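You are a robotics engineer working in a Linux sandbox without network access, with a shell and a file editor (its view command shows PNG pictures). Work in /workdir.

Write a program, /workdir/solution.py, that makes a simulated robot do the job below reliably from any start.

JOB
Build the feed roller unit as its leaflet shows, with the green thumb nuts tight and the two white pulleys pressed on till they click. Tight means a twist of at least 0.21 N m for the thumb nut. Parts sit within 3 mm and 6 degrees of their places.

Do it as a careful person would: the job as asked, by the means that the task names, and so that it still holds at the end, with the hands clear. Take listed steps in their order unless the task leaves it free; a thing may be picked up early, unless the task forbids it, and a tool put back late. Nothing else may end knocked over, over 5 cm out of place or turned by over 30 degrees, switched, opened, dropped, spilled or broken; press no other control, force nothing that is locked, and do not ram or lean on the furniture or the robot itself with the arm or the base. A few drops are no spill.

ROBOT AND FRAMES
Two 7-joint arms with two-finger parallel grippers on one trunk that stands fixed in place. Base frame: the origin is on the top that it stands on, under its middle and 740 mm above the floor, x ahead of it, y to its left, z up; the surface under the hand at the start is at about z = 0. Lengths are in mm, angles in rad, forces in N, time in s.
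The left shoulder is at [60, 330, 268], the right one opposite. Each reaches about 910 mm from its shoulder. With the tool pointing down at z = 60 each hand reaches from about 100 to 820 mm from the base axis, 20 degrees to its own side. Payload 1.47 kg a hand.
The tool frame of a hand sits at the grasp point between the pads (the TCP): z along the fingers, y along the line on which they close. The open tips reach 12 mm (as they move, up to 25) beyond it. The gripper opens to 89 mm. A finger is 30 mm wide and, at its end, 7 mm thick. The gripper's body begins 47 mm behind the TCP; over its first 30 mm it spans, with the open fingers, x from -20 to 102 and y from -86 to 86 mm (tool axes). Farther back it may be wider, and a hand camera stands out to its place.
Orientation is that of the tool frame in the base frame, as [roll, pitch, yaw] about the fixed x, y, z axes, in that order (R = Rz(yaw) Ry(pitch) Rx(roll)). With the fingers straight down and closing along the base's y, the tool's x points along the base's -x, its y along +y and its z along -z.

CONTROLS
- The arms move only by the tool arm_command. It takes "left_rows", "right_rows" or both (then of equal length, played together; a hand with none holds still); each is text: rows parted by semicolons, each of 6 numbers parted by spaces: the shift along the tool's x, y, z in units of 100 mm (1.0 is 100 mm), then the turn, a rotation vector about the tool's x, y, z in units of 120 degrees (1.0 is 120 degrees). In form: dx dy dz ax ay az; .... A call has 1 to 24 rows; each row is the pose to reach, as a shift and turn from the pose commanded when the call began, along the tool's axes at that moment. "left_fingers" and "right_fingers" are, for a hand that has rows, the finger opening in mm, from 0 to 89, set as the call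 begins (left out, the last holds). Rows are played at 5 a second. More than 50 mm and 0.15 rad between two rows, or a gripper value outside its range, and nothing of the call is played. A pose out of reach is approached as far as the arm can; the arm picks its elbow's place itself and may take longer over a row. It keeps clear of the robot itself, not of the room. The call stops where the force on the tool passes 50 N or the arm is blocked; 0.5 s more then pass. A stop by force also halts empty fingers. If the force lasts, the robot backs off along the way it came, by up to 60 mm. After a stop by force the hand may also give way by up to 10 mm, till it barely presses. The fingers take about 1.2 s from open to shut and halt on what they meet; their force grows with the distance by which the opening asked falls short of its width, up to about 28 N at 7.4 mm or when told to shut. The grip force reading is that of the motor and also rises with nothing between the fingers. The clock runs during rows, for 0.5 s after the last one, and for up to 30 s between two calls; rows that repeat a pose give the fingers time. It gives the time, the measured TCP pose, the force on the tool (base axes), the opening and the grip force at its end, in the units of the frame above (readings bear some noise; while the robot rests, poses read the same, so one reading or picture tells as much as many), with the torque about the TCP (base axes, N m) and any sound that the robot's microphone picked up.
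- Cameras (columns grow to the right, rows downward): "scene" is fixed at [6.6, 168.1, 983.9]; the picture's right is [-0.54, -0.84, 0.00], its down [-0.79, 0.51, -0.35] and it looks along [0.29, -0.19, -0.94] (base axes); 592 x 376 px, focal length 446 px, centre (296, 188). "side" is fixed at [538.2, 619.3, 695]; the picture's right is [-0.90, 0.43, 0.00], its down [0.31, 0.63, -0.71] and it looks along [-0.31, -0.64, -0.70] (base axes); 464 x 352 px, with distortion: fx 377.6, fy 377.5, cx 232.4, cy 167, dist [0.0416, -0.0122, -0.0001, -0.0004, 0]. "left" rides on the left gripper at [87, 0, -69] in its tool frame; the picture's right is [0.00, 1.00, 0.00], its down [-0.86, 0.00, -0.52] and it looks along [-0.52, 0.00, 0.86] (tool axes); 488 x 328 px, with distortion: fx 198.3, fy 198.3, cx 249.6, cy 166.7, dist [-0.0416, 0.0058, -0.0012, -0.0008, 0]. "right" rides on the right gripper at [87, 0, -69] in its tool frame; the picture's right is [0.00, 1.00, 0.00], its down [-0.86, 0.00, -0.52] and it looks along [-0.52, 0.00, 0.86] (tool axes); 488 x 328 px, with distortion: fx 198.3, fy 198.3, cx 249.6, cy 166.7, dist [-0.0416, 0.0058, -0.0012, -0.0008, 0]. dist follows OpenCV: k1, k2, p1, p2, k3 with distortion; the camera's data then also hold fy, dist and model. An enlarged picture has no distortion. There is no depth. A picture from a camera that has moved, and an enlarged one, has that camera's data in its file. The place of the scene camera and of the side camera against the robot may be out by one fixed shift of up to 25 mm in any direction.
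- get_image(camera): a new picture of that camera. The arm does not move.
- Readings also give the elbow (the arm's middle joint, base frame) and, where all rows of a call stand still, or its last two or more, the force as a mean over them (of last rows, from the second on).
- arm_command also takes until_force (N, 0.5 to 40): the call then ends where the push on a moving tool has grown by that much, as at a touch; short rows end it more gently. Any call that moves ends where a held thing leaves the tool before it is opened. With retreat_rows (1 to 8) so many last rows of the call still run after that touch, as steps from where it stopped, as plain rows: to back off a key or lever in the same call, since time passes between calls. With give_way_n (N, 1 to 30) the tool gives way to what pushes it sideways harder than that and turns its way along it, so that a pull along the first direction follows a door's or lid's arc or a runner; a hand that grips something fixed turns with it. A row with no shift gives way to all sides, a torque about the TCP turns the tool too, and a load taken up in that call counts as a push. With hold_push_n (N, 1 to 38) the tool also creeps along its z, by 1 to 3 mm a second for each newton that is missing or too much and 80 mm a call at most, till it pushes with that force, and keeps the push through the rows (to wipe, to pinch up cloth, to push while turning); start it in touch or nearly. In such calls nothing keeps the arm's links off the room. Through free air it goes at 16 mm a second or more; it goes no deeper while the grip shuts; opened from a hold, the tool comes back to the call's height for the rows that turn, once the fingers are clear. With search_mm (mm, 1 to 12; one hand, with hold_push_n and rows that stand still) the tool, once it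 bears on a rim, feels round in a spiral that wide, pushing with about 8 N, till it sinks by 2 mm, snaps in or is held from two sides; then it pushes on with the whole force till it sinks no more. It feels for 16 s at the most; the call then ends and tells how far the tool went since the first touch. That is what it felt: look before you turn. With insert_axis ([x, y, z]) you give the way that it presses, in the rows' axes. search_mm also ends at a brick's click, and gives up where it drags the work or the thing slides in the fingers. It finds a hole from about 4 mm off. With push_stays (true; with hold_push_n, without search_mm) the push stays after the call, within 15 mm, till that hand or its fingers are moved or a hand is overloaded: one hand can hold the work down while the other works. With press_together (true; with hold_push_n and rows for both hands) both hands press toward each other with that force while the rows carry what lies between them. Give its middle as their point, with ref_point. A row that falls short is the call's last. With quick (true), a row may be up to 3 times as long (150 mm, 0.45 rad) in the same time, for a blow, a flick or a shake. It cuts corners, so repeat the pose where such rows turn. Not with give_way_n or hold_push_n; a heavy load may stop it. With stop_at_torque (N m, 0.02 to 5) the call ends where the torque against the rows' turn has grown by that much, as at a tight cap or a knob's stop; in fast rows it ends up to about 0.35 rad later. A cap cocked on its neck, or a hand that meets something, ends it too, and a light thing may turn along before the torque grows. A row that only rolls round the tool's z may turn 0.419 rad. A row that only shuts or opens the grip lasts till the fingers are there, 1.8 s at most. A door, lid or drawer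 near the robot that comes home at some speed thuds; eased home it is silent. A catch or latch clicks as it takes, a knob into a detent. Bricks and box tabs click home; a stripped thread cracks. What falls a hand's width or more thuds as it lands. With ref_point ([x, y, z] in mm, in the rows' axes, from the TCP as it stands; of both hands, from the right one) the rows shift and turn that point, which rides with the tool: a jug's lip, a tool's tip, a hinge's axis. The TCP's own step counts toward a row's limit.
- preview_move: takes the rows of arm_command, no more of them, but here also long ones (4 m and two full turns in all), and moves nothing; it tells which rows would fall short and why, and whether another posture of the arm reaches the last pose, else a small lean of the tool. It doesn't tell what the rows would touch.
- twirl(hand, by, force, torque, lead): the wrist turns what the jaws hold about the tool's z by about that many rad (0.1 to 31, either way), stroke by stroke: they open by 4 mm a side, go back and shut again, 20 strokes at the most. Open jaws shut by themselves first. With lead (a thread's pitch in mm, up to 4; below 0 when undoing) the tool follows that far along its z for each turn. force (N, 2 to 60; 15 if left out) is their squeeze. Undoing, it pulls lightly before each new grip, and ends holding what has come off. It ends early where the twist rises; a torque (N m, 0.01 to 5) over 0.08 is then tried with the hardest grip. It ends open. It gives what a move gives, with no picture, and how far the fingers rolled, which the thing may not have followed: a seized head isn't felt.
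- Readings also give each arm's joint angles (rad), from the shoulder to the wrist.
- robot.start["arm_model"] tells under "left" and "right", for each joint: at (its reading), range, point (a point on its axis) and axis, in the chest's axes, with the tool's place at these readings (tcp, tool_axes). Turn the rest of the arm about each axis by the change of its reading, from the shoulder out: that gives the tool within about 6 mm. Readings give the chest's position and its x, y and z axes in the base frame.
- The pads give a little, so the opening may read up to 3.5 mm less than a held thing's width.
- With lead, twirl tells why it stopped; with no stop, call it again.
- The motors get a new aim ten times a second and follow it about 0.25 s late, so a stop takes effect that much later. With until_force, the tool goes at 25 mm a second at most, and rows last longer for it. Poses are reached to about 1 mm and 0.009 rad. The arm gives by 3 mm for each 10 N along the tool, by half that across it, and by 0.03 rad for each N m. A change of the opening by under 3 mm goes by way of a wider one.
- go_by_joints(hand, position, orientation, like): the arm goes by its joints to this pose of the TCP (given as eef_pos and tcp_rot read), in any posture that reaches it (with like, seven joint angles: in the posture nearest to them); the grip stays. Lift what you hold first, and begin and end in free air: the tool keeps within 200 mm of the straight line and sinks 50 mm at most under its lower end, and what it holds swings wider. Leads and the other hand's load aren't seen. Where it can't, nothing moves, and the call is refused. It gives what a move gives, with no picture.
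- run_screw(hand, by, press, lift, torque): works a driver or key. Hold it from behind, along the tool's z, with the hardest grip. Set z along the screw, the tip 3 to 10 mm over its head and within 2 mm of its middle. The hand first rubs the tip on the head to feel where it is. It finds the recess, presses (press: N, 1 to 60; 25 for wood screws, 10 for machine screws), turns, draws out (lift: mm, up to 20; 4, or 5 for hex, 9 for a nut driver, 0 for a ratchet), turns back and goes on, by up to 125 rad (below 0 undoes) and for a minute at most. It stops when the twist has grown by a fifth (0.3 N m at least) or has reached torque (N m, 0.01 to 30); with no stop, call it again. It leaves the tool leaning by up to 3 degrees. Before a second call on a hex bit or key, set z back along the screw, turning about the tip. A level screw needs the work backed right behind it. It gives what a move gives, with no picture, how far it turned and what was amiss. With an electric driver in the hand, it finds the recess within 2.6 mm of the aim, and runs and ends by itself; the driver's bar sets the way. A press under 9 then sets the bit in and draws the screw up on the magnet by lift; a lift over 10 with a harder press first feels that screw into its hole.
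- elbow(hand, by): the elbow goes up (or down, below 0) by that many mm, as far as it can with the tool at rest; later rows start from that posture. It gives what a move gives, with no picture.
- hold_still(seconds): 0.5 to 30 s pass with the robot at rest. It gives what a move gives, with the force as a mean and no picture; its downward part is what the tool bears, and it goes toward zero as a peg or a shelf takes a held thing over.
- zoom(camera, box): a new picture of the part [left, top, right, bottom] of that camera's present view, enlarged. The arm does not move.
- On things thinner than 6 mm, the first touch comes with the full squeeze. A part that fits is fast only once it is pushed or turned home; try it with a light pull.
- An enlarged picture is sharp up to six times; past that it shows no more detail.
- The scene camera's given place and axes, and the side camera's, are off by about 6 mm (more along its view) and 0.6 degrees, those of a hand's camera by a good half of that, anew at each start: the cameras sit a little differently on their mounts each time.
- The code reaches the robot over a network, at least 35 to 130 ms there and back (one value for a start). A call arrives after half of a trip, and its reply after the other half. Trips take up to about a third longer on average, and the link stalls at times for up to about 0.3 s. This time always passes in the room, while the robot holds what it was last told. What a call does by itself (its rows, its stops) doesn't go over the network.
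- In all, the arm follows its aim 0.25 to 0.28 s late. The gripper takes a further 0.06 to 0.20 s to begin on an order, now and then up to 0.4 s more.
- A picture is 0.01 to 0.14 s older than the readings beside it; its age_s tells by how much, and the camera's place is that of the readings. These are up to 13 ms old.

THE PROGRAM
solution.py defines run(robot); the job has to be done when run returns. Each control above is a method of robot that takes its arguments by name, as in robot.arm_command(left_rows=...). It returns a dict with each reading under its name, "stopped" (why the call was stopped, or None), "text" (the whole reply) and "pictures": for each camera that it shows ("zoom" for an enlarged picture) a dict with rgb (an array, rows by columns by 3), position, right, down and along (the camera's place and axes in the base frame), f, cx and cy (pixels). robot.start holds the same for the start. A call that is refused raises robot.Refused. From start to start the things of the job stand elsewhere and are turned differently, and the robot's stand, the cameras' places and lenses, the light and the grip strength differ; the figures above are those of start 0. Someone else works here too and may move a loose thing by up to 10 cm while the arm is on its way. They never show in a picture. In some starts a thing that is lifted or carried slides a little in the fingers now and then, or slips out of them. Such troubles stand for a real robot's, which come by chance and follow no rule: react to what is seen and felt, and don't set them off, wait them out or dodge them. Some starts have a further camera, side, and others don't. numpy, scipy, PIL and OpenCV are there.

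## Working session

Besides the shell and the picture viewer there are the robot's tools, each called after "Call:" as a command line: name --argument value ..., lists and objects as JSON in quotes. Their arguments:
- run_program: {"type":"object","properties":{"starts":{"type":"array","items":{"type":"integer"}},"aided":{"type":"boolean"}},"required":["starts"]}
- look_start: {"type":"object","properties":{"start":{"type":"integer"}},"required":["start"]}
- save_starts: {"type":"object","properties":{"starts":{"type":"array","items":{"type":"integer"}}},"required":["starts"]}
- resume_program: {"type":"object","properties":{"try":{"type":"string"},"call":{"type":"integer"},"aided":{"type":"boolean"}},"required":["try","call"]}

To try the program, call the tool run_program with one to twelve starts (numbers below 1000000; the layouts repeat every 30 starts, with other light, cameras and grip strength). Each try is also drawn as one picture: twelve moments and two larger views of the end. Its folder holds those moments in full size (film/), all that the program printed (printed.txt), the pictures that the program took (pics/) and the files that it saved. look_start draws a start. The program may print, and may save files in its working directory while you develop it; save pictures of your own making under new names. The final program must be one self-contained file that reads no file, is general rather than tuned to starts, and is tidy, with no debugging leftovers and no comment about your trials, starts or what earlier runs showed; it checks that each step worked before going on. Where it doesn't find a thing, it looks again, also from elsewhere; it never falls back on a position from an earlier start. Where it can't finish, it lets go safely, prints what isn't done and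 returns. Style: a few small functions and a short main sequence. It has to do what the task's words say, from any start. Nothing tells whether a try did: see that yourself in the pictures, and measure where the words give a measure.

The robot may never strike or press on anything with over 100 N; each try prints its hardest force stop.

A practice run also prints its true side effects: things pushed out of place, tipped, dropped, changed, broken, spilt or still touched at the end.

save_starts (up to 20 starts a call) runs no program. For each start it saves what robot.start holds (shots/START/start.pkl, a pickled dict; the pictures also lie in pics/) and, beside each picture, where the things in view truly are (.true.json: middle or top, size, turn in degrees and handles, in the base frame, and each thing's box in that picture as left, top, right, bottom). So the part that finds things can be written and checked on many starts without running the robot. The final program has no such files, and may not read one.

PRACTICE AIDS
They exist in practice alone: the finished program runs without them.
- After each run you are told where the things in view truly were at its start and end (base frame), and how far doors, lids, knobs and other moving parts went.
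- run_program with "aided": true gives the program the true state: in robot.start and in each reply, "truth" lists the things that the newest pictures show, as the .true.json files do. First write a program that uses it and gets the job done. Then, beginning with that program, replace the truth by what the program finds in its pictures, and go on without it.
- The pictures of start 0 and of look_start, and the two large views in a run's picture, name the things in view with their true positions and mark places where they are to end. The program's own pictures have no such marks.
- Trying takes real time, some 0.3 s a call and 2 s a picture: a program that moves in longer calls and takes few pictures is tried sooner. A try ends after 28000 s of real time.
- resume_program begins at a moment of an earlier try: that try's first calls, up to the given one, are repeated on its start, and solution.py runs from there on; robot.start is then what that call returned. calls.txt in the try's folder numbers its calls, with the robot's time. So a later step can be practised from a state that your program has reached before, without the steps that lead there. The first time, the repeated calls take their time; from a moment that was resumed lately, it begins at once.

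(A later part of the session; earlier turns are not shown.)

```bash
cd /workdir; cat src/35_find* src/40_arm* src/45_grasp*
```

```text
# ------------------------------------------------------------ finding things

def ground_map(height):
    """The bench as a grid of points 2 mm apart at that height; x runs down the rows."""
    x, y = np.meshgrid(np.arange(-150, 760, 2.0), np.arange(-1000, 1100, 2.0), indexing="ij")
    return np.dstack([x, y, np.full_like(x, height)])


def peaks(image, floor, size):
    """The pixels (column, row) that pass the floor and top their surroundings."""
    tops = (image > floor) & (image == cv2.dilate(image, np.ones((size, size))))
    return cv2.connectedComponentsWithStats(cv2.dilate(tops.astype(np.uint8), np.ones((5, 5))))[3][1:]


def overhead(views, height):
    """The survey pictures pieced together, as if seen from far above."""
    points = ground_map(height)
    rgb, least = np.zeros(points.shape, np.float32), np.full(points.shape[:2], 0.99)
    for view in views:
        offside = np.abs(2 * view.project(points) / view.rgb.shape[1::-1] - 1).max(-1)
        rgb[offside < least] = view.colour(points)[offside < least]
        least = np.minimum(least, offside)
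    picture = dict(rgb=rgb, f=5e4, cx=0.5, cy=0.5, position=points[0, 0] + 1e5 * Z, right=Y, down=X, along=-Z)
    return View(picture, 1e5, np.zeros(6), np.ones(3))


def plates(views, shape, near=None):
    """Where plates of that outline and colour lie, the likeliest first."""
    view, points, (length, width, _) = overhead(views, shape.length), ground_map(shape.length), shape.size
    coloured = suits(view.tint(points), shape) & (near is None or apart(points, near) < 450)
    share = cv2.GaussianBlur(coloured.astype(np.float32), (0, 0), width / 6)
    shifts, fits = grid(spread(length / 3, 2), spread(length / 3, 2), [0]), []
    for place in view.on_plane(peaks(share, 0.3, 41), shape.length):
        poses = [Pose(place * (1, 1, 0.5), spin(Z * yaw)) for yaw in np.arange(0, np.pi, 7 / length)]
        for _, pose, score in scan([view], shape, poses, shifts)[:3]:
            fits.append(Fit(shape, pose, score * view.likeness(shape, pose)))
    return [fit for fit in distinct(fits, 140) if fit.score > 0.3]


def leaflets(views):
    """The sloping leaflets as blocks, each told by the long white margin at its foot."""
    points = ground_map(0.0)
    found = np.zeros(points.shape[:2], np.uint8)
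    for view in views:
        tint = view.tint(points).astype(np.float32)
        light = cv2.blur(tint[..., 2], (5, 1))
        white = view.shows(points) & (np.abs(tint[..., :2]) < 0.18).all(-1)
        found |= white & np.roll(white, 3, 0) & (light > np.roll(light, 3, 0) + 0.22)
    found = cv2.morphologyEx(found, cv2.MORPH_OPEN, np.ones((1, 15)))
    found = cv2.morphologyEx(found, cv2.MORPH_CLOSE, np.ones((3, 25)))
    blocks = []
    _, _, boxes, middles = cv2.connectedComponentsWithStats(found)
    for (column, _, width, _, _), (_, row) in zip(boxes[1:], middles[1:]):
        foot = points[int(row), column + width // 2] - 4 * X
        if foot[0] > 300 and width > 150 and all(block.gap(foot) > 0 for block in blocks):
            blocks.append(Block(foot + 95 * X, (95, width + 2), 0.0, slope=1.45))
    return blocks


def salience(view):
    """How much each pixel stands out from nearly all that lies a small part's size away."""
    image = np.sqrt(cv2.medianBlur(view.rgb, 11).astype(np.float32))
    around = [cv2.warpAffine(image, np.c_[np.eye(2), shift], image.shape[1::-1], borderMode=cv2.BORDER_REPLICATE)
              for shift in circle(24 * view.f / view.eye[2], 0, 16)[:, :2]]
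    return cv2.GaussianBlur(np.sort(np.linalg.norm(around - image, axis=-1), axis=0)[2], (0, 0), 6)


def in_the_open(view, pixel, solids):
    """Whether the view shows the bench, and none of the solids, at that pixel."""
    ray = view.on_plane(pixel, np.arange(6.0, 260, 4)[:, None])
    return all(block.gap(ray).min() > 2 for block in solids)


def sightings(view, shapes, solids):
    """The standing parts and the short lying ones that a survey picture seems to show."""
    striking, fits = np.maximum(salience(view), 10 * view.news), []
    for pixel, shape in product([pixel for pixel in peaks(striking, 1.0, 15) if in_the_open(view, pixel, solids)], shapes):
        strength, news = (cv2.getRectSubPix(image, (1, 1), pixel).item() for image in (striking, view.news))
        kinds = [((0,) if shape.reversible or shape.long else (0, 180), 13), ((90,), 5)]
        for tilts, reach in kinds[:2 - shape.long]:
            shifts = grid(spread(reach, 0.8), spread(reach, 0.8), [0.0])
            if suits(view.tint(view.on_plane(pixel, 10.0) + shifts[None]), shape).mean() > 0.1:
                poses = [pose.moved(view.on_plane(pixel, spot[2]) - spot)
                         for pose in resting(shape, (0, 0), PAD.length / 2, tilts, 24)
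                         for spot in pose.carry(Z * spread(shape.length / 2, 22)[:, None])]
                _, pose, score = scan([view], shape, poses, shifts)[0]
                fits.append(Fit(shape, pose, (score + news / 3) * min(1, strength / 2.5) * view.likeness(shape, pose)))
    return fits


def rods(view, shapes, solids):
    """The long parts that seem to lie along the straight edges in a survey picture."""
    edges = np.uint8((np.linalg.norm(view.field, axis=2) > 0.6) & (view.tensor[..., ::2].sum(2) > 0.25))
    lines, fits = cv2.HoughLinesP(edges, 1, DEG, 35, minLineLength=40, maxLineGap=8), []
    for ends in () if lines is None else lines.reshape(-1, 2, 2):
        if in_the_open(view, ends.mean(0), solids):
            start, end = view.on_plane(ends, 12.0)
            for shape in shapes:
                poses = [Pose((start + end) / 2, leaning(bearing(end - start) + turn + flip, 90 * DEG))
                         for turn in spread(0.07, 0.02) for flip in (0, np.pi)]
                shifts = grid([0.0], spread(10, 1.0), spread(50, 1.0)) @ poses[0].R.T
                fits.append(scan([view], shape, poses, shifts)[0])
    return fits


def polish(views, shape, pose, give):
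    """The fit at a nearly right pose, which may turn by about give; it scores by outline, colour and likelihood."""
    for _ in range(2):
        _, pose, score = refine(views, shape, pose, (2, 2, 2, give, give, give))
    sunk = max(0, shape.depth(pose.R) - pose.p[2] - 3)
    likeness = max(view.likeness(shape, pose) for view in views)
    return Fit(shape, pose, score * (0.8 + 0.2 * likeness) - give / 5 - sunk / 20)


def settle(views, shape, pose, give):
    """The fit nearest to a rough pose."""
    for reach in (4, 1.6):
        pose = scan(views, shape, [pose], grid(*[spread(reach, reach / 4)] * 3))[0].pose
    return polish(views, shape, pose, give)


def identify_rod(views, shape, hint):
    """Fits of a long part that lies or leans along a hint. Its gleams look like edges, so it is nudged about."""
    shifts = grid(spread(40, 1.0), spread(12, 0.6), np.arange(-2, 18, 1.3)) @ spin(Z * bearing(hint.axis)).T
    fits = []
    for tilts in ((90,), (68, 74, 80, 85, 95, 100, 106, 112)):
        poses = [Pose(hint.p * LEVEL + Z * shape.depth(R), R) for turn, tilt in product(spread(0.12, 0.025), tilts)
                 for R in [leaning(bearing(hint.axis) + turn, tilt * DEG)]]
        fits += [polish(views, shape, fit.pose, 0.12) for fit in scan(views, shape, poses, shifts)[:11]]
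    slides = [Pose(Z * along, end) for along, end in product(spread(27, 3), [np.eye(3), FLIP][:2 - shape.reversible])]
    nudges = [Pose(shift, spin(Y * turn)) for shift, turn in product(grid((-3, 0, 3), spread(3, 1.5), [0]), (-0.05, 0, 0.05))]
    for changes in (slides, nudges) * 2:
        start = best(fits).pose
        fits += [polish(views, shape, start @ change, 0.12) for change in changes]
    return fits


def identify(views, shape, hint, toppled):
    """Fits of the part to close views of a hint: standing on either end, or else toppled."""
    shifts, give = grid(spread(16, 0.8), spread(16, 0.8), spread(4, 1.3)), 0.12 if toppled else 0.01
    if not toppled:
        ends, reach = (0,) if shape.reversible else (0, 180), 32 if shape.long else 16
        shifts = grid(spread(reach, 0.8), spread(reach, 0.8), spread(4, 1.3))
        kinds = [[pose for support in (1, 9, 17) for pose in resting(shape, hint.p, support, ends, 1)]]
    elif shape.long:
        return identify_rod(views, shape, hint) if abs(hint.axis[2]) < 0.5 else []
    elif max(suits(view.tint(hint.p + shifts[None, ::7]), shape).mean() for view in views) > 0.05:
        slants = (15, 30, 45, 65) + (() if shape.reversible else (115, 150, 165))
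        kinds = [[pose for support in (1, 9, 17) for pose in resting(shape, hint.p, support, tilts, turns)]
                 for tilts, turns in (((90,), 60), (slants, 24))]
    else:
        kinds = []
    return [settle(views, shape, fit.pose, give) for poses in kinds for fit in scan(views, shape, poses, shifts)[:12]]


def identify_plate(views, shape, hint):
    shifts = grid(spread(16, 0.8), spread(16, 0.8), np.arange(-1, 12, 1.5))
    poses = [Pose(hint.p, spin(Z * turn) @ hint.R) for turn in spread(0.1, 0.015)]
    return [settle(views, shape, fit.pose, 0.05) for fit in scan(views, shape, poses, shifts)[:5]]


def best(fits):
    return max(fits, key=lambda fit: fit.score, default=Fit(None, None, 0.0))


def sprawls(fit):
    """Whether this is a part that covers a long stretch of the bench."""
    return fit.shape is TOP or fit.shape.long and abs(fit.pose.axis[2]) < 0.5


def distinct(fits, distance=15.0):
    """The best fit at each place, the best first."""
    kept = []
    for fit in sorted(fits, key=lambda fit: -fit.score):
        if all(apart(fit.pose.p, other.pose.p) > distance or sprawls(fit) != sprawls(other) for other in kept):
            kept.append(fit)
    return kept
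# --------------------------------------------------------------------- arm

class Trouble(Exception):
    """A step went wrong in a way that calls for another look and another try."""


class Slip(Trouble):
    """The load has left the fingers."""


class Stuck(Exception):
    """A step cannot be finished."""


def tip_reach(width):
    """How far the finger tips stand beyond the TCP at that opening."""
    return np.sqrt(56.3 ** 2 - ((width - 17) / 2) ** 2) - 31.0


@lru_cache(maxsize=None)
def gripper(width, spacing=7):
    """Points on the gripper's and wrist's surface, in the tool frame."""
    tip, w = tip_reach(width), width / 2
    boxes = [((-15, w, tip - 42), (15, w + 7, tip), 1), ((-9, w + 7, tip - 47), (9, w + 13, tip - 11), 1),
             ((-16, w + 7, -47), (16, w + 24, tip - 43), 1), ((-16, w + 24, -60), (16, w + 38, tip - 53), 1),
             ((-16, w + 38, -85), (16, w / 1.5 + 57, -38), 1), ((-20, 0, -120), (32, 52, -47), 1),
             ((-57, 0, -118), (-33, 22, -82), 1), ((32, 0, -120), (80, 17, -88), 1),
             ((70, 0, -97), (108, 17, -66), 1), ((-42, 0, -310), (42, 48, -120), 3)]
    points = []
    for low, high, coarse in boxes:
        inside = grid(*(np.linspace(a, b, int((b - a) / spacing / coarse) + 2) for a, b in zip(low, high)))
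        points.append(inside[((inside == low) & [True, False, True] | (inside == high)).any(1)
                             | (inside[:, 1] == w)])
    return np.vstack([np.vstack(points), np.vstack(points) * (1, -1, 1)])


Load = namedtuple("Load", "shape held")


class Arm:
    """One arm with its gripper and camera, and the load that it holds."""

    def __init__(self, robot, side):
        self.robot, self.side, self.load, self.signs = robot, side, None, ""
        self.sign = 1 if side == "left" else -1
        self.shoulder = np.array([60.0, 330.0 * self.sign, 268.0])
        self.other_shoulder = np.array([95.0, -330.0 * self.sign, 262.0])
        self.note(robot.start)
        self.lens = robot.start["pictures"][side]
        self.mount = self.pose.inverse() @ camera_pose(self.lens)
        self.error, self.grey, self.base = np.zeros(6), np.ones(3), None

    def note(self, reply, aim=None):
        """Takes in a reply's readings; the aim stands unless the tool was held back from it."""
        names = ("eef_pos", "tcp_rot", "force", "wrist_torque", "grip_width")
        place, angles, self.force, self.torque, self.width = (np.array(reply[f"{self.side}_{n}"]) for n in names)
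        self.pose = Pose(place, Rotation.from_euler("xyz", angles).as_matrix())
        slack = 2.5 if "out of reach" in reply.get("text", "") else 7
        self.arrived = aim is not None and not reply["stopped"] and np.linalg.norm(aim.p - place) < slack
        self.aim = aim if self.arrived else self.pose
        self.signs += f"{reply.get('heard')} {reply.get('stopped')} "
        if self.load and (self.width < 0.62 * self.load.shape.width or "left the tool" in self.signs):
            lost, self.load = self.load.shape, None
            raise Slip(f"the {lost.name} slipped out of the fingers")
        return reply

    def hull(self, spacing):
        """Points on the hand, with its fingers open and shut, and on its load."""
        load = [self.load.held.carry(self.load.shape.corners)] if self.load else []
        return np.vstack([gripper(89, spacing), gripper(17, spacing), *load])

    def command(self, poses, fingers=None, **options):
        rows = [np.r_[step.p / 100, turn_between(np.eye(3), step.R) / (120 * DEG)]
                for step in (self.aim.inverse() @ pose for pose in poses)]
        options[self.side + "_rows"] = "; ".join(" ".join(f"{value:.5f}" for value in row) for row in rows)
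        if fingers is not None:
            options[self.side + "_fingers"] = float(fingers)
        return self.note(self.robot.arm_command(**options), poses[-1])

    def move(self, target, step=30.0, **options):
        """Goes straight to the target; tells whether it got there."""
        while True:
            shift, turn = target.p - self.aim.p, turn_between(self.aim.R, target.R)
            count = int(max(np.linalg.norm(shift) / step, np.linalg.norm(turn) / 0.13)) + 1
            self.command([Pose(self.aim.p + shift * k / count, spin(turn * k / count) @ self.aim.R)
                          for k in range(1, min(count, 24) + 1)], **options)
            if count <= 24 or not self.arrived:
                return self.arrived

    def shift(self, by, step=30.0, **options):
        return self.move(self.aim.moved(by), step, **options)

    def grip(self, width):
        return self.command([self.aim], fingers=width)

    def twirl(self, **options):
        return self.note(self.robot.twirl(hand=self.side, **options))

    def posture(self, pose):
        """Joint angles for the pose with the elbow up and the arm in one plane."""
        wrist = pose.p - WRIST * pose.axis - self.shoulder
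        azimuth, out = bearing(wrist), np.hypot(*wrist[:2]) - 76
        bend = np.arccos(np.clip((out ** 2 + wrist[2] ** 2 - 297.7 ** 2 - 351.2 ** 2) / (2 * 297.7 * 351.2), -0.92, 1))
        lift = np.arctan2(out, wrist[2]) - np.arctan2(351.2 * np.sin(bend), 297.7 + 351.2 * np.cos(bend)) - 0.178
        fold = bend + 0.401
        nod = np.pi - lift - fold - np.arcsin(pose.axis @ heading(azimuth))
        roll = wrap(bearing(pose.R[:, 1]) + np.pi / 2 - azimuth)
        return np.array([-self.sign * azimuth, lift, 0, fold, 0, nod, self.sign * roll])

    def strain(self, pose):
        """How awkward the pose is for the arm; infinite if it is out of reach."""
        wrist = pose.p - WRIST * pose.axis - self.shoulder
        out = np.hypot(*wrist[:2])
        span = np.hypot(out - 76, wrist[2])
        first, *_, nod, roll = self.posture(pose)
        if out < 130 or not 116 < span < 632 or abs(roll) > 2.85 or abs(first) > 2.6 or not -1.0 < nod < 2.6:
            return np.inf
        cost = max(0, 260 - out) / 50 + max(0, (150 - span) / 15, (span - 570) / 40) + max(0, abs(roll) - 2.0)
        if apart(pose.p, self.other_shoulder) < 350:
            hand = pose.carry(gripper(40, 15)) - self.other_shoulder
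            if np.linalg.norm(hand, axis=1).min() < 100:
                return np.inf
            cost += np.clip(125 - apart(hand, 0).min(), 0, 50) / 8
        return cost

    def swing(self, target):
        """Goes to the target by the joints, with the tool hanging nearly straight; tells whether it could."""
        if tilt_of(-self.aim.axis) > 0.45:
            self.move(more_upright(self.aim, 0.4))
        goal = more_upright(target, 0.4) if tilt_of(-target.axis) > 0.45 else target
        angles = Rotation.from_matrix(goal.R).as_euler("xyz")
        try:
            self.note(self.robot.go_by_joints(hand=self.side, position=goal.p.tolist(), orientation=angles.tolist(),
                                              like=self.posture(goal).tolist()), goal)
        except self.robot.Refused:
            return False
        return self.arrived and (goal is target or self.move(target))

    def look(self, point, size):
        """An enlarged picture, about size mm high at the point."""
        x, y, depth = (self.pose @ self.mount).inverse().carry(point)
        half = np.clip(size / depth * self.lens["f"] / 2, 27, 164) * np.array([488 / 328, 1])
        bent = 1 + self.lens["dist"][0] * (x * x + y * y) / depth ** 2
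        middle = np.array([self.lens["cx"], self.lens["cy"]]) + self.lens["f"] * bent * np.array([x, y]) / depth
        middle = middle.clip(half, np.array([488, 328]) - half)
        box = np.r_[middle - half, middle + half].round().astype(int).tolist()
        return View(self.robot.zoom(camera=self.side, box=box)["pictures"]["zoom"], depth, self.error, self.grey)

    def sights(self, eye, point):
        """Tool poses that put the camera at eye with the point in clear view, each with a cost."""
        options = []
        for yaw, pitch in product(range(0, 360, 15), range(-24, 40, 12)):
            R = pointing_down(yaw * DEG, pitch * DEG)
            x, y, z = unit(point - eye) @ R
            offside = np.hypot(np.arctan2(-x, z) / DEG - 17, np.arcsin(y) / DEG / 2) / 8
            pose = Pose(eye - R @ self.mount.p, R)
            if offside < 2 and self.strain(pose) < np.inf:
                turn = np.linalg.norm(turn_between(self.aim.R, R))
                options.append((offside ** 2 + abs(pitch) / 30 + 0.4 * turn + self.strain(pose), pose))
        return options


# ----------------------------------------------------------- planning grips

SHOULDERS = [(60.0, 330.0, 0.0), (60.0, -330.0, 0.0)]
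MAST = [Block((0, 0), (0, 0), 52, radius=54), Block((15, 0), (40, 35), 102), Block((0, 0), (0, 0), 2000, radius=30)]
BOUNDS = MAST + [Block((1000, 0), (400, 2000), 450)]
COLUMNS = [Block(foot, (0, 0), top, radius=radius) for foot in SHOULDERS for top, radius in ((97, 83), (300, 72))]
SPARE, GRAZE, DROPS = 8, 1.0, np.r_[0:4, 4:61:3]

Grip = namedtuple("Grip", "cost arm tool held pitch")


def placed(points, poses):
    return np.array([pose.carry(points) for pose in poses])


def crowding(clouds, blocks):
    """For each cloud of points, a cost for its nearness to things; infinite if they may touch."""
    clouds = clouds.astype(np.float32)
    middle, lowest = clouds.mean((0, 1)), clouds[..., 2].min(0)
    reach = apart(clouds, middle).max(0) + 20
    gaps = [2 * clouds[..., 2].min(1)]
    for block in blocks:
        near = (reach > block.offsets(middle)[0]) & (lowest < block.top + 300 * block.slope + 10)
        if near.any():
            gaps.append(block.gap(clouds[:, near]).min(1))
    gaps = np.array(gaps)
    return np.where(gaps < 1.5, np.inf, 10 / gaps.clip(1.5, 20) - 0.5).sum(0)


@lru_cache(maxsize=None)
def holds(shape, pitch):
    """The part's orientation in the shut fingers, pitched by so many degrees, its possible places and their costs."""
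    R, tip, (low, high) = spin(Y * pitch * DEG) @ FLIP, tip_reach(shape.width), shape.waist
    flat = isinstance(shape, Plate)
    anchors = grid(spread(36, 9) if flat else spread(24, 2) if pitch else [0], [0], tip - np.arange(-12, 24))
    places = anchors - R @ Z * (high - min((high - low) / 2, 12))
    contact = places[:, None] + np.outer(np.arange(low + 0.25, high, 0.5), R @ Z)
    along, down = contact[..., 0] - flat * anchors[:, :1], contact[..., 2]
    inside = (np.minimum(15 - np.abs(along), tip - down) / 4).clip(0, 1) * (down > tip - 40) + 1e-9
    enough = 20 if shape.long else min(10, 0.6 * (high - low))
    off_middle = np.abs(np.average(contact[..., 0], 1, inside))
    under_foot = ((places[:, None] - grid([-15, 15], [0], [tip])) @ R)[..., 2].max(1) - shape.length / 2
    drop = (under_foot + 2).clip(0) * (abs(pitch) < 75)
    costs = 8 / np.minimum(inside.sum(1) / 2, enough) + (tip - anchors[:, 2]) / 50 + off_middle / 20 + (drop / 3) ** 2
    possible = (inside.sum(1) > 6) & (places[:, 2] + (shape.corners @ R[2]).min() > -42)
    return R, places[possible], costs[possible]


def grips(part, arms, blocks, pitches):
    """Ways for the arms to take hold of the part where it rests, the best first."""
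    shape, hand, options = part.shape, gripper(part.shape.width + SPARE), []
    tips = grid([-15, -5, 5, 15], np.outer([-1, 1], (shape.width + SPARE) / 2 + np.array([0, 7])).ravel(),
                [tip_reach(shape.width)])
    for end, roll, pitch in product([np.eye(3), FLIP][:1 + shape.reversible], shape.rolls, pitches):
        held, places, costs = holds(shape, pitch)
        R = part.pose.R @ end @ spin(Z * roll) @ held.T
        if R[2, 2] > -0.4 or abs(R[2, 1]) > 0.55 or not len(places):
            continue
        costs = costs + crowding(part.pose.p + (tips - places[:, None]) @ R.T + Z * GRAZE, blocks)
        place = places[costs.argmin()]
        tool = Pose(part.pose.p - R @ place, R)
        near = crowding(placed(hand, [tool]) + Z * GRAZE, blocks)[0]
        cost = costs.min() + 3 * R[2, 1] ** 2 + 2 * (1 + R[2, 2]) + near / 2
        options += [Grip(cost + arm.strain(tool), arm, tool, Pose(place, held), pitch) for arm in arms]
    return sorted((grip for grip in options if grip.cost < np.inf), key=lambda grip: grip.cost)


def release(shape, tool, blocks, most_drop):
    """The best pose, at the tool pose or straight over it, in which to open the fingers, with its cost."""
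    drops, hand = DROPS[DROPS <= most_drop], tool.carry(gripper(shape.width + SPARE))
    costs = crowding(hand + Z * drops[:, None, None], blocks) / 2 + drops / 4
    return costs.min() + 2 * (1 + tool.R[2, 2]), tool.moved(Z * drops[costs.argmin()])


def alike(shape, seat):
    """The poses, turned about the vertical, in which the part fills the same seat."""
    return [Pose(seat.p, spin(Z * roll) @ seat.R) for roll in shape.rolls]


def deliveries(shape, held, seats, blocks, most_drop):
    """Tool poses from which the held part can be let go at one of the seats or a little over it, each with a cost."""
    tools = [seat @ held.inverse() for seat in seats]
    return [release(shape, tool, blocks, most_drop) for tool in tools if tool.R[2, 2] < -0.3]


def easiest(arm, options):
    """Of tool poses with costs, unlike ones that the arm can take, with what they cost it, the best first."""
    kept = []
    for cost, tool in sorted(((cost + arm.strain(tool), tool) for cost, tool in options), key=lambda option: option[0]):
        if cost < np.inf and all(np.linalg.norm(turn_between(other.R, tool.R)) + apart(other.p, tool.p) / 60 > 0.6
                                 for _, other in kept):
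            kept.append((cost, tool))
    return kept
```

```bash
cd /workdir; cat src/50_bench*
```

```text
# ------------------------------------------------------------------- bench

SURVEY = [(400, 850), (130, 760), (400, 600), (60, 520), (400, 350), (190, 330), (400, 110), (110, 130)]
PARKING = [(110.0, 810.0, 400.0), (130.0, 680.0, 400.0), (350.0, 600.0, 420.0)]
KIT_REACH, BENCH_BACK = 385, -75
TALL_THINGS = Block((300, 0), (300, 1000), 200)


def without(fits, fit):
    return [other for other in fits if other is not fit]


def size_of(shape):
    """How much of the scene a close picture of the part should take in."""
    return 130 if shape is TOP else max(60, shape.length)


def seat_on(base, step, x):
    """Where a part belongs on a base plate with that pose."""
    return Pose(base.carry(np.array([x, 0, BASE.length / 2 + step.middle])), base.R)


def entry(step):
    """How far over its seat a part first engages."""
    return step.mouth - step.middle + step.shape.length / 2


def leeway(step):
    """How far over its seat a part may be let go and still get home."""
    return 0 if step.shape in FAST else entry(step) - 7


def on_unit(views, base, step, x):
    """The fit of a part at its seat, or anywhere over it if that is clearly better; a shaft may lean."""
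    shape, foot, fits = step.shape, Pose(base.carry(X * x), base.R), []
    poses = [foot @ Pose(0 * X, spin(lean)) @ foot.inverse() @ seat_on(base, step, x)
             for lean in grid(*[spread(0.031 * (x in ON_SHAFTS), 0.015)] * 2, [0])]
    for heights, give, doubt in ((spread(1.5, 0.7), 0.5, 0), (np.arange(2.8, entry(step) + 12, 0.7), 2, 0.06)):
        for rough in scan(views, shape, poses, grid(spread(0.9, 0.8), spread(0.9, 0.8), heights))[:4]:
            _, pose, score = refine(views, shape, rough.pose, (1, 1, give, 0.01, 0.01, 0.005))
            likeness = max(view.likeness(shape, pose) for view in views) if shape in SHADES else 1
            fits.append(Fit(shape, pose, score * (0.8 + 0.2 * likeness) - doubt))
    return best(fits)


class Bench:
    """The arms, what is known to stand around them, and safe ways of moving and looking."""

    def __init__(self, robot):
        self.arms, self.active = [Arm(robot, "left"), Arm(robot, "right")], None
        self.base, self.tiles, self.fixtures = None, [], [TALL_THINGS]
        self.loose, self.done, self.hints, self.refuted = [], [], [], []

    def fitted(self):
        return [Fit(step.shape, seat_on(self.base, step, x), 1.0) for step, x in self.done]

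    def things(self, but=None):
        """All that stands on the bench, as blocks."""
        blocks = [fit.shape.block(fit.pose) for fit in without(self.loose + self.fitted() + self.hints, but)]
        if self.base is not None:
            blocks += [Block(self.base.carry(X * x), (0, 0), STUD_TOP, radius=4) for x in ON_STUDS]
            blocks.append(BASE.block(self.base))
        return self.fixtures + blocks

    def blocks(self, but=None):
        return self.things(but) + BOUNDS + COLUMNS

    def safe_height(self, arm, target):
        """The height of the TCP at which the hand and its load clear everything on the way."""
        ends = [more_upright(pose, 0.4).p - arm.shoulder for pose in (arm.aim, target)]
        way = [arm.shoulder * LEVEL + radius * heading(azimuth) for radius, azimuth in
               np.linspace(*[(np.hypot(*end[:2]), bearing(end)) for end in ends], 12)]
        way += [arm.aim.p * LEVEL, target.p * LEVEL]
        points = np.vstack([arm.hull(60) @ more_upright(pose, lean).R.T for pose in (arm.aim, target) for lean in (0, 2)])
        points = np.vstack([points @ spin(Z * k * np.pi / 5) for k in range(10)]) + np.array(way)[:, None]
        height = 100 - points[..., 2].min()
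        for beside, over in (block.offsets(points) for block in self.things()):
            height = max(height, 50 - over[beside < 45].min(initial=np.inf))
        return height

    def perches(self, arm, pose, height):
        """Poses at that height with a straight, free way to the pose: first the one right over it."""
        top, options = pose.moved(Z * max(height - pose.p[2], 0)), []
        yield top
        for reach, k in product((60, 130) if height > pose.p[2] + 10 else (), range(8)):
            perch = top.moved(reach * heading(k * np.pi / 4))
            way = placed(arm.hull(15), [pose.moved((perch.p - pose.p) * share) for share in (1, 0.8, 0.6, 0.4, 0.2)])
            room = min(apart(perch.p, place) for place in (*SHOULDERS, 0 * X))
            near = crowding(way, self.things() + BOUNDS) + np.minimum(crowding(way, COLUMNS), 10)
            options.append((near.mean() + reach / 100 + 400 / room, perch))
        yield from (perch for _, perch in easiest(arm, options)[:5])

    def rise(self, arm, height):
        return arm.aim.p[2] > height - 5 or any(map(arm.move, self.perches(arm, arm.aim, height)))

    def travel(self, arm, target):
        """Rises, swings over and comes down to the target; tells whether the arm got there."""
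        if self.active not in (None, arm):
            self.park(self.active)
        self.active = arm
        height = self.safe_height(arm, target)
        return (self.rise(arm, height) and any(map(arm.swing, self.perches(arm, target, height)))
                and (height <= target.p[2] or arm.move(target, 20)))

    def park(self, arm):
        """Takes the arm out to its own side."""
        self.rise(arm, 330)
        places = (np.array([x, y * arm.sign, z]) for x, y, z in PARKING)
        if not any(arm.swing(Pose(place, pointing_down(1.4 * arm.sign))) for place in places):
            raise Trouble(f"the {arm.side} arm cannot get out of the way")
        self.active = None

    def ready_arms(self):
        return [arm for arm in self.arms if arm.base is not None]

    def handiest(self, place):
        """The arm that looks best at that place."""
        def cost(arm):
            away = apart(place, arm.shoulder)
            return max(300 - away, 0, 3 * (away - 520)) + away / 10 - 60 * (arm is self.active)

        return min(self.ready_arms(), key=cost)

    def clear_sights(self, arm, eye, point):
        options = arm.sights(eye, point)
        if not options:
            return []
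        near = crowding(placed(arm.hull(20), [pose for _, pose in options]), self.blocks())
        return [option for option, cost in zip(options, near) if cost < 0.5]

    def observe(self, arm, point, offset, size):
        """A picture of the point from about that offset, or from the nearest place that the arm can take."""
        for k in range(6):
            eye = point + offset + Z * 15 * k
            out = (eye - arm.shoulder) * LEVEL
            eye += unit(out) * np.clip(450 - np.linalg.norm(out), -45 * k, 45 * k)
            for _, pose in sorted(self.clear_sights(arm, eye, point), key=lambda option: option[0])[:2]:
                if self.travel(arm, pose):
                    return [arm.look(point, size)]
        return []

    def overlook(self, arm, place, offset=0.0):
        """A survey picture of the bench round that place."""
        out = (place - arm.shoulder) * LEVEL
        away = np.linalg.norm(out)
        return self.observe(arm, place, offset + Z * 500 + unit(out) * (np.clip(away, 330, 560) - away), 380)

    def calibrate(self, arm):
        """Views the base plate in as many different ways as the arm allows, and fits the camera to them."""
        middle = self.base.p
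        eyes = [middle + Z * 280 + 140 * heading(k * np.pi / 4) for k in range(8)] + [middle + Z * 290]
        poses = [pose for eye in eyes for _, pose in self.clear_sights(arm, eye, middle) if arm.strain(pose) < 1.5]
        if len(poses) < 20:
            return
        traits = np.array([np.r_[pose.R[:, 0], 2 * pose.axis, 3 * unit((pose @ arm.mount).inverse().carry(middle))]
                           for pose in poses])
        novelty, chosen = np.linalg.norm(traits - traits.mean(0), axis=1), []
        for _ in range(9):
            chosen.append(poses[novelty.argmax()])
            likeness = np.linalg.norm(traits - traits[novelty.argmax()], axis=1)
            novelty = np.minimum(novelty + 9 * (len(chosen) == 1), likeness)
        chosen.sort(key=lambda pose: arm.posture(pose)[6])
        views = [arm.look(middle, 190) for pose in chosen if self.travel(arm, pose)]
        if len(views) > 5:
            error, fit = calibrate(views, self.base)
            if fit.score > 0.45:
                arm.error, arm.base, self.base = error, fit.pose, fit.pose

    def survey_spots(self):
        return [(arm, np.array([x, y * arm.sign, 0.0])) for arm in self.arms for x, y in SURVEY]

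    def survey(self, offset):
        """Maps the bench, calibrates the cameras and takes stock of the parts."""
        tiles = {}
        for arm in self.arms:
            tiles[arm] = sum((self.overlook(arm, spot, offset) for owner, spot in self.survey_spots() if owner is arm), [])
            arm.grey = bench_colour(tiles[arm])
            for view in tiles[arm]:
                view.grey = arm.grey
        views = self.tiles = sum(tiles.values(), [])
        self.base = best(plates(views, BASE)).pose
        if self.base is None:
            raise Trouble("the base plate is not to be seen")
        boards = leaflets(views)
        self.fixtures = boards + [Block(self.base.p + 60 * X, (130, 330), 142)]
        for arm in self.arms[::-1]:
            self.calibrate(arm)
            for view in tiles[arm]:
                view.correct(arm.error)
        if not self.ready_arms():
            raise Trouble("the base plate cannot be measured")
        pads = [pad.pose for pad in plates(views, PAD, self.base.p)[:2]]
        racks = [rack.pose for rack in plates(views, RACK, self.base.p) if rack.score > 0.55]
        self.fixtures = [*boards, *map(PAD.block, pads), *map(RACK.block, racks),
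                         *(Block(rack.p, (31, 31), 55, bearing(rack.R[:, 0])) for rack in racks)]
        self.follow(self.corner_hints(pads))
        hints = distinct([hint for view in views for hint in self.hints_in(view)])
        self.follow([hint for hint in hints if abs(hint.pose.p[1] - self.base.p[1]) < KIT_REACH] + self.plate_hints(views))

    def take_stock(self):
        """Surveys the bench, from other places too if need be."""
        for offset in (0 * X, 110 * Y, -110 * X):
            try:
                for arm in self.arms:
                    self.park(arm)
                self.survey(offset)
                return self.search(None)
            except Trouble as trouble:
                print(trouble)
        raise Stuck("the bench could not be surveyed")

    def track(self, arm, views):
        """Follows the base plate, should these views show that it has shifted; gives how far."""
        for reach, turns in ((20, spread(0.2, 0.02)), (110, spread(0.8, 0.02))):
            poses = [Pose(arm.base.p, spin(Z * turn) @ arm.base.R) for turn in turns]
            rough = scan(views, BASE, poses, grid(spread(reach, 0.8), spread(reach, 0.8), [0.0]))[0].pose
            fit = refine(views, BASE, rough, (2, 2, 0, 0, 0, 0.02))
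            shift = apart(fit.pose.carry(BASE.corners), arm.base.carry(BASE.corners)).max()
            if fit.score > 0.35:
                change = fit.pose @ arm.base.inverse()
                for each in self.ready_arms() if shift > 1.0 else ():
                    self.base = each.base = change @ each.base
                return shift
        return 0.0

    def inspect(self, arm, step, x, enough):
        """Measures the base plate anew; gives the part's fit on or over its seat, if it scores enough."""
        wide, close = [], []
        for along in (0, 70, -50):
            seat = seat_on(arm.base, step, x)
            for side in (1, -1):
                offset = seat.R @ (along * np.sign(x or side), side * 110, 290 - seat.p[2] / 2)
                for view in self.observe(arm, seat.p, offset, size_of(step.shape) + 25):
                    close.append(view)
                    wide.append(arm.look(arm.base.p, 200))
            if len(close) > 1 and self.track(arm, wide) > 12:
                wide, close = [], []
            if len(close) > 1:
                fit = on_unit(close, arm.base, step, x)
                if fit.score > enough:
                    return fit
        return None

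    # ------------------------------------------------------- keeping stock

    def corner_hints(self, pads):
        """The long parts stand in corners of the pads, the shafts on the side of the base plate."""
        hints = []
        for pad, x, y in product(pads, (-90, 90), (-56, 56)):
            corner = pad.carry(np.array([x, y, PAD.length / 2]))
            shape = SHAFT if abs(corner[1] - self.base.p[1]) < abs(pad.p[1] - self.base.p[1]) else PILLAR
            hints.append(Fit(shape, Pose(corner + Z * shape.length / 2, np.eye(3)), corner[0] / 1000))
        return hints

    def missing(self):
        return KIT - Counter(fit.shape for fit in self.loose + self.fitted())

    def hints_in(self, view):
        """What a survey picture shows of the missing turned parts."""
        shapes = [shape for shape in self.missing() if shape is not TOP]
        solids = [block for block in self.blocks() if block.radius or block.slope or block.top > 30]
        hints = sightings(view, shapes, solids) + rods(view, [shape for shape in shapes if shape.long], solids)
        return [hint for hint in hints if hint.score > 0.15 and hint.pose.p[0] > BENCH_BACK]

    def plate_hints(self, views):
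        return plates(views, TOP, self.base.p) if views and TOP in self.missing() else []

    def known(self, fit):
        """Whether that place has been accounted for."""
        others = self.loose + self.fitted() + [other for other in self.refuted if other.shape is fit.shape]
        return any(apart(fit.pose.p, other.pose.p) < 9 for other in others if sprawls(other) == sprawls(fit))

    def follow(self, hints):
        """Looks closely at the likeliest hints till nothing is missing or none is left."""
        hints = sorted(hints, key=lambda hint: -hint.score)
        while True:
            hints = [hint for hint in hints if not self.known(hint)]
            self.hints = [hint for shape, count in self.missing().items()
                          for hint in [hint for hint in hints if hint.shape is shape][:count]]
            if not self.hints:
                return
            here = self.active.aim.p if self.active else self.base.p
            hint = min(self.hints, key=lambda hint: (self.handiest(hint.pose.p) is not self.active, apart(hint.pose.p, here)))
            part = self.examine(hint)
            if part and not self.known(part):
                self.loose.append(part)
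                if part.shape is SHAFT and tilt_of(part.pose.axis) < 0.1:
                    self.fixtures.append(Block(part.pose.p, (0, 0), 25, radius=12))
            else:
                self.refuted.append(hint)
            hints = without(hints, hint)

    def examine(self, hint):
        """The missing part that close views show at a hint, if any."""
        place, views = hint.pose.p, []
        arm = self.handiest(place)
        out = unit((place - arm.shoulder) * LEVEL)
        shapes = [shape for shape in self.missing() if shape is not TOP and shape.long == hint.shape.long]
        size = 170 if hint.shape is TOP else max(80, hint.shape.length * (0.9 + 0.3 * np.hypot(*hint.pose.axis[:2])))
        for way, enough in ((np.cross(Z, out), 0.62), (out, 0.44 if hint.shape.long else 0.5)):
            for side in (1, -1):
                views += self.observe(arm, place, Z * (265 - place[2] / 2) + 75 * side * way, size)
            if len(views) < 2:
                continue
            if hint.shape is TOP:
                part = best(identify_plate(views, TOP, hint.pose))
            else:
                part = best(fit for shape in shapes for toppled in {False, way is out}
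                            for fit in identify(views, shape, hint.pose, toppled))
            if part.score > enough:
                return part
        return None

    def search(self, last_seen):
        """Looks for missing parts: where one was last seen, at what has changed since the survey, then from other sides."""
        self.refuted = []
        self.follow([last_seen] if last_seen else [])
        place = (last_seen.pose if last_seen else self.base).p
        spots = sorted(self.survey_spots(), key=lambda spot: apart(spot[1], place))
        for offset, spared in ((0, 0), (110, KIT_REACH), (-110, KIT_REACH)):
            faint, views, self.refuted = [], [], []
            for arm, spot in spots:
                if self.missing() and apart(spot, self.base.p) < 700:
                    for view in self.overlook(arm, spot, offset * Y):
                        views.append(view)
                        self.follow(self.plate_hints(views))
                        view.forget(self.tiles, Block(self.base.p * Y, (700, spared), 0))
                        faint = distinct(faint + self.hints_in(view))
                        self.follow([hint for hint in faint if hint.score > 0.3])
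            self.follow(faint[:12])
```

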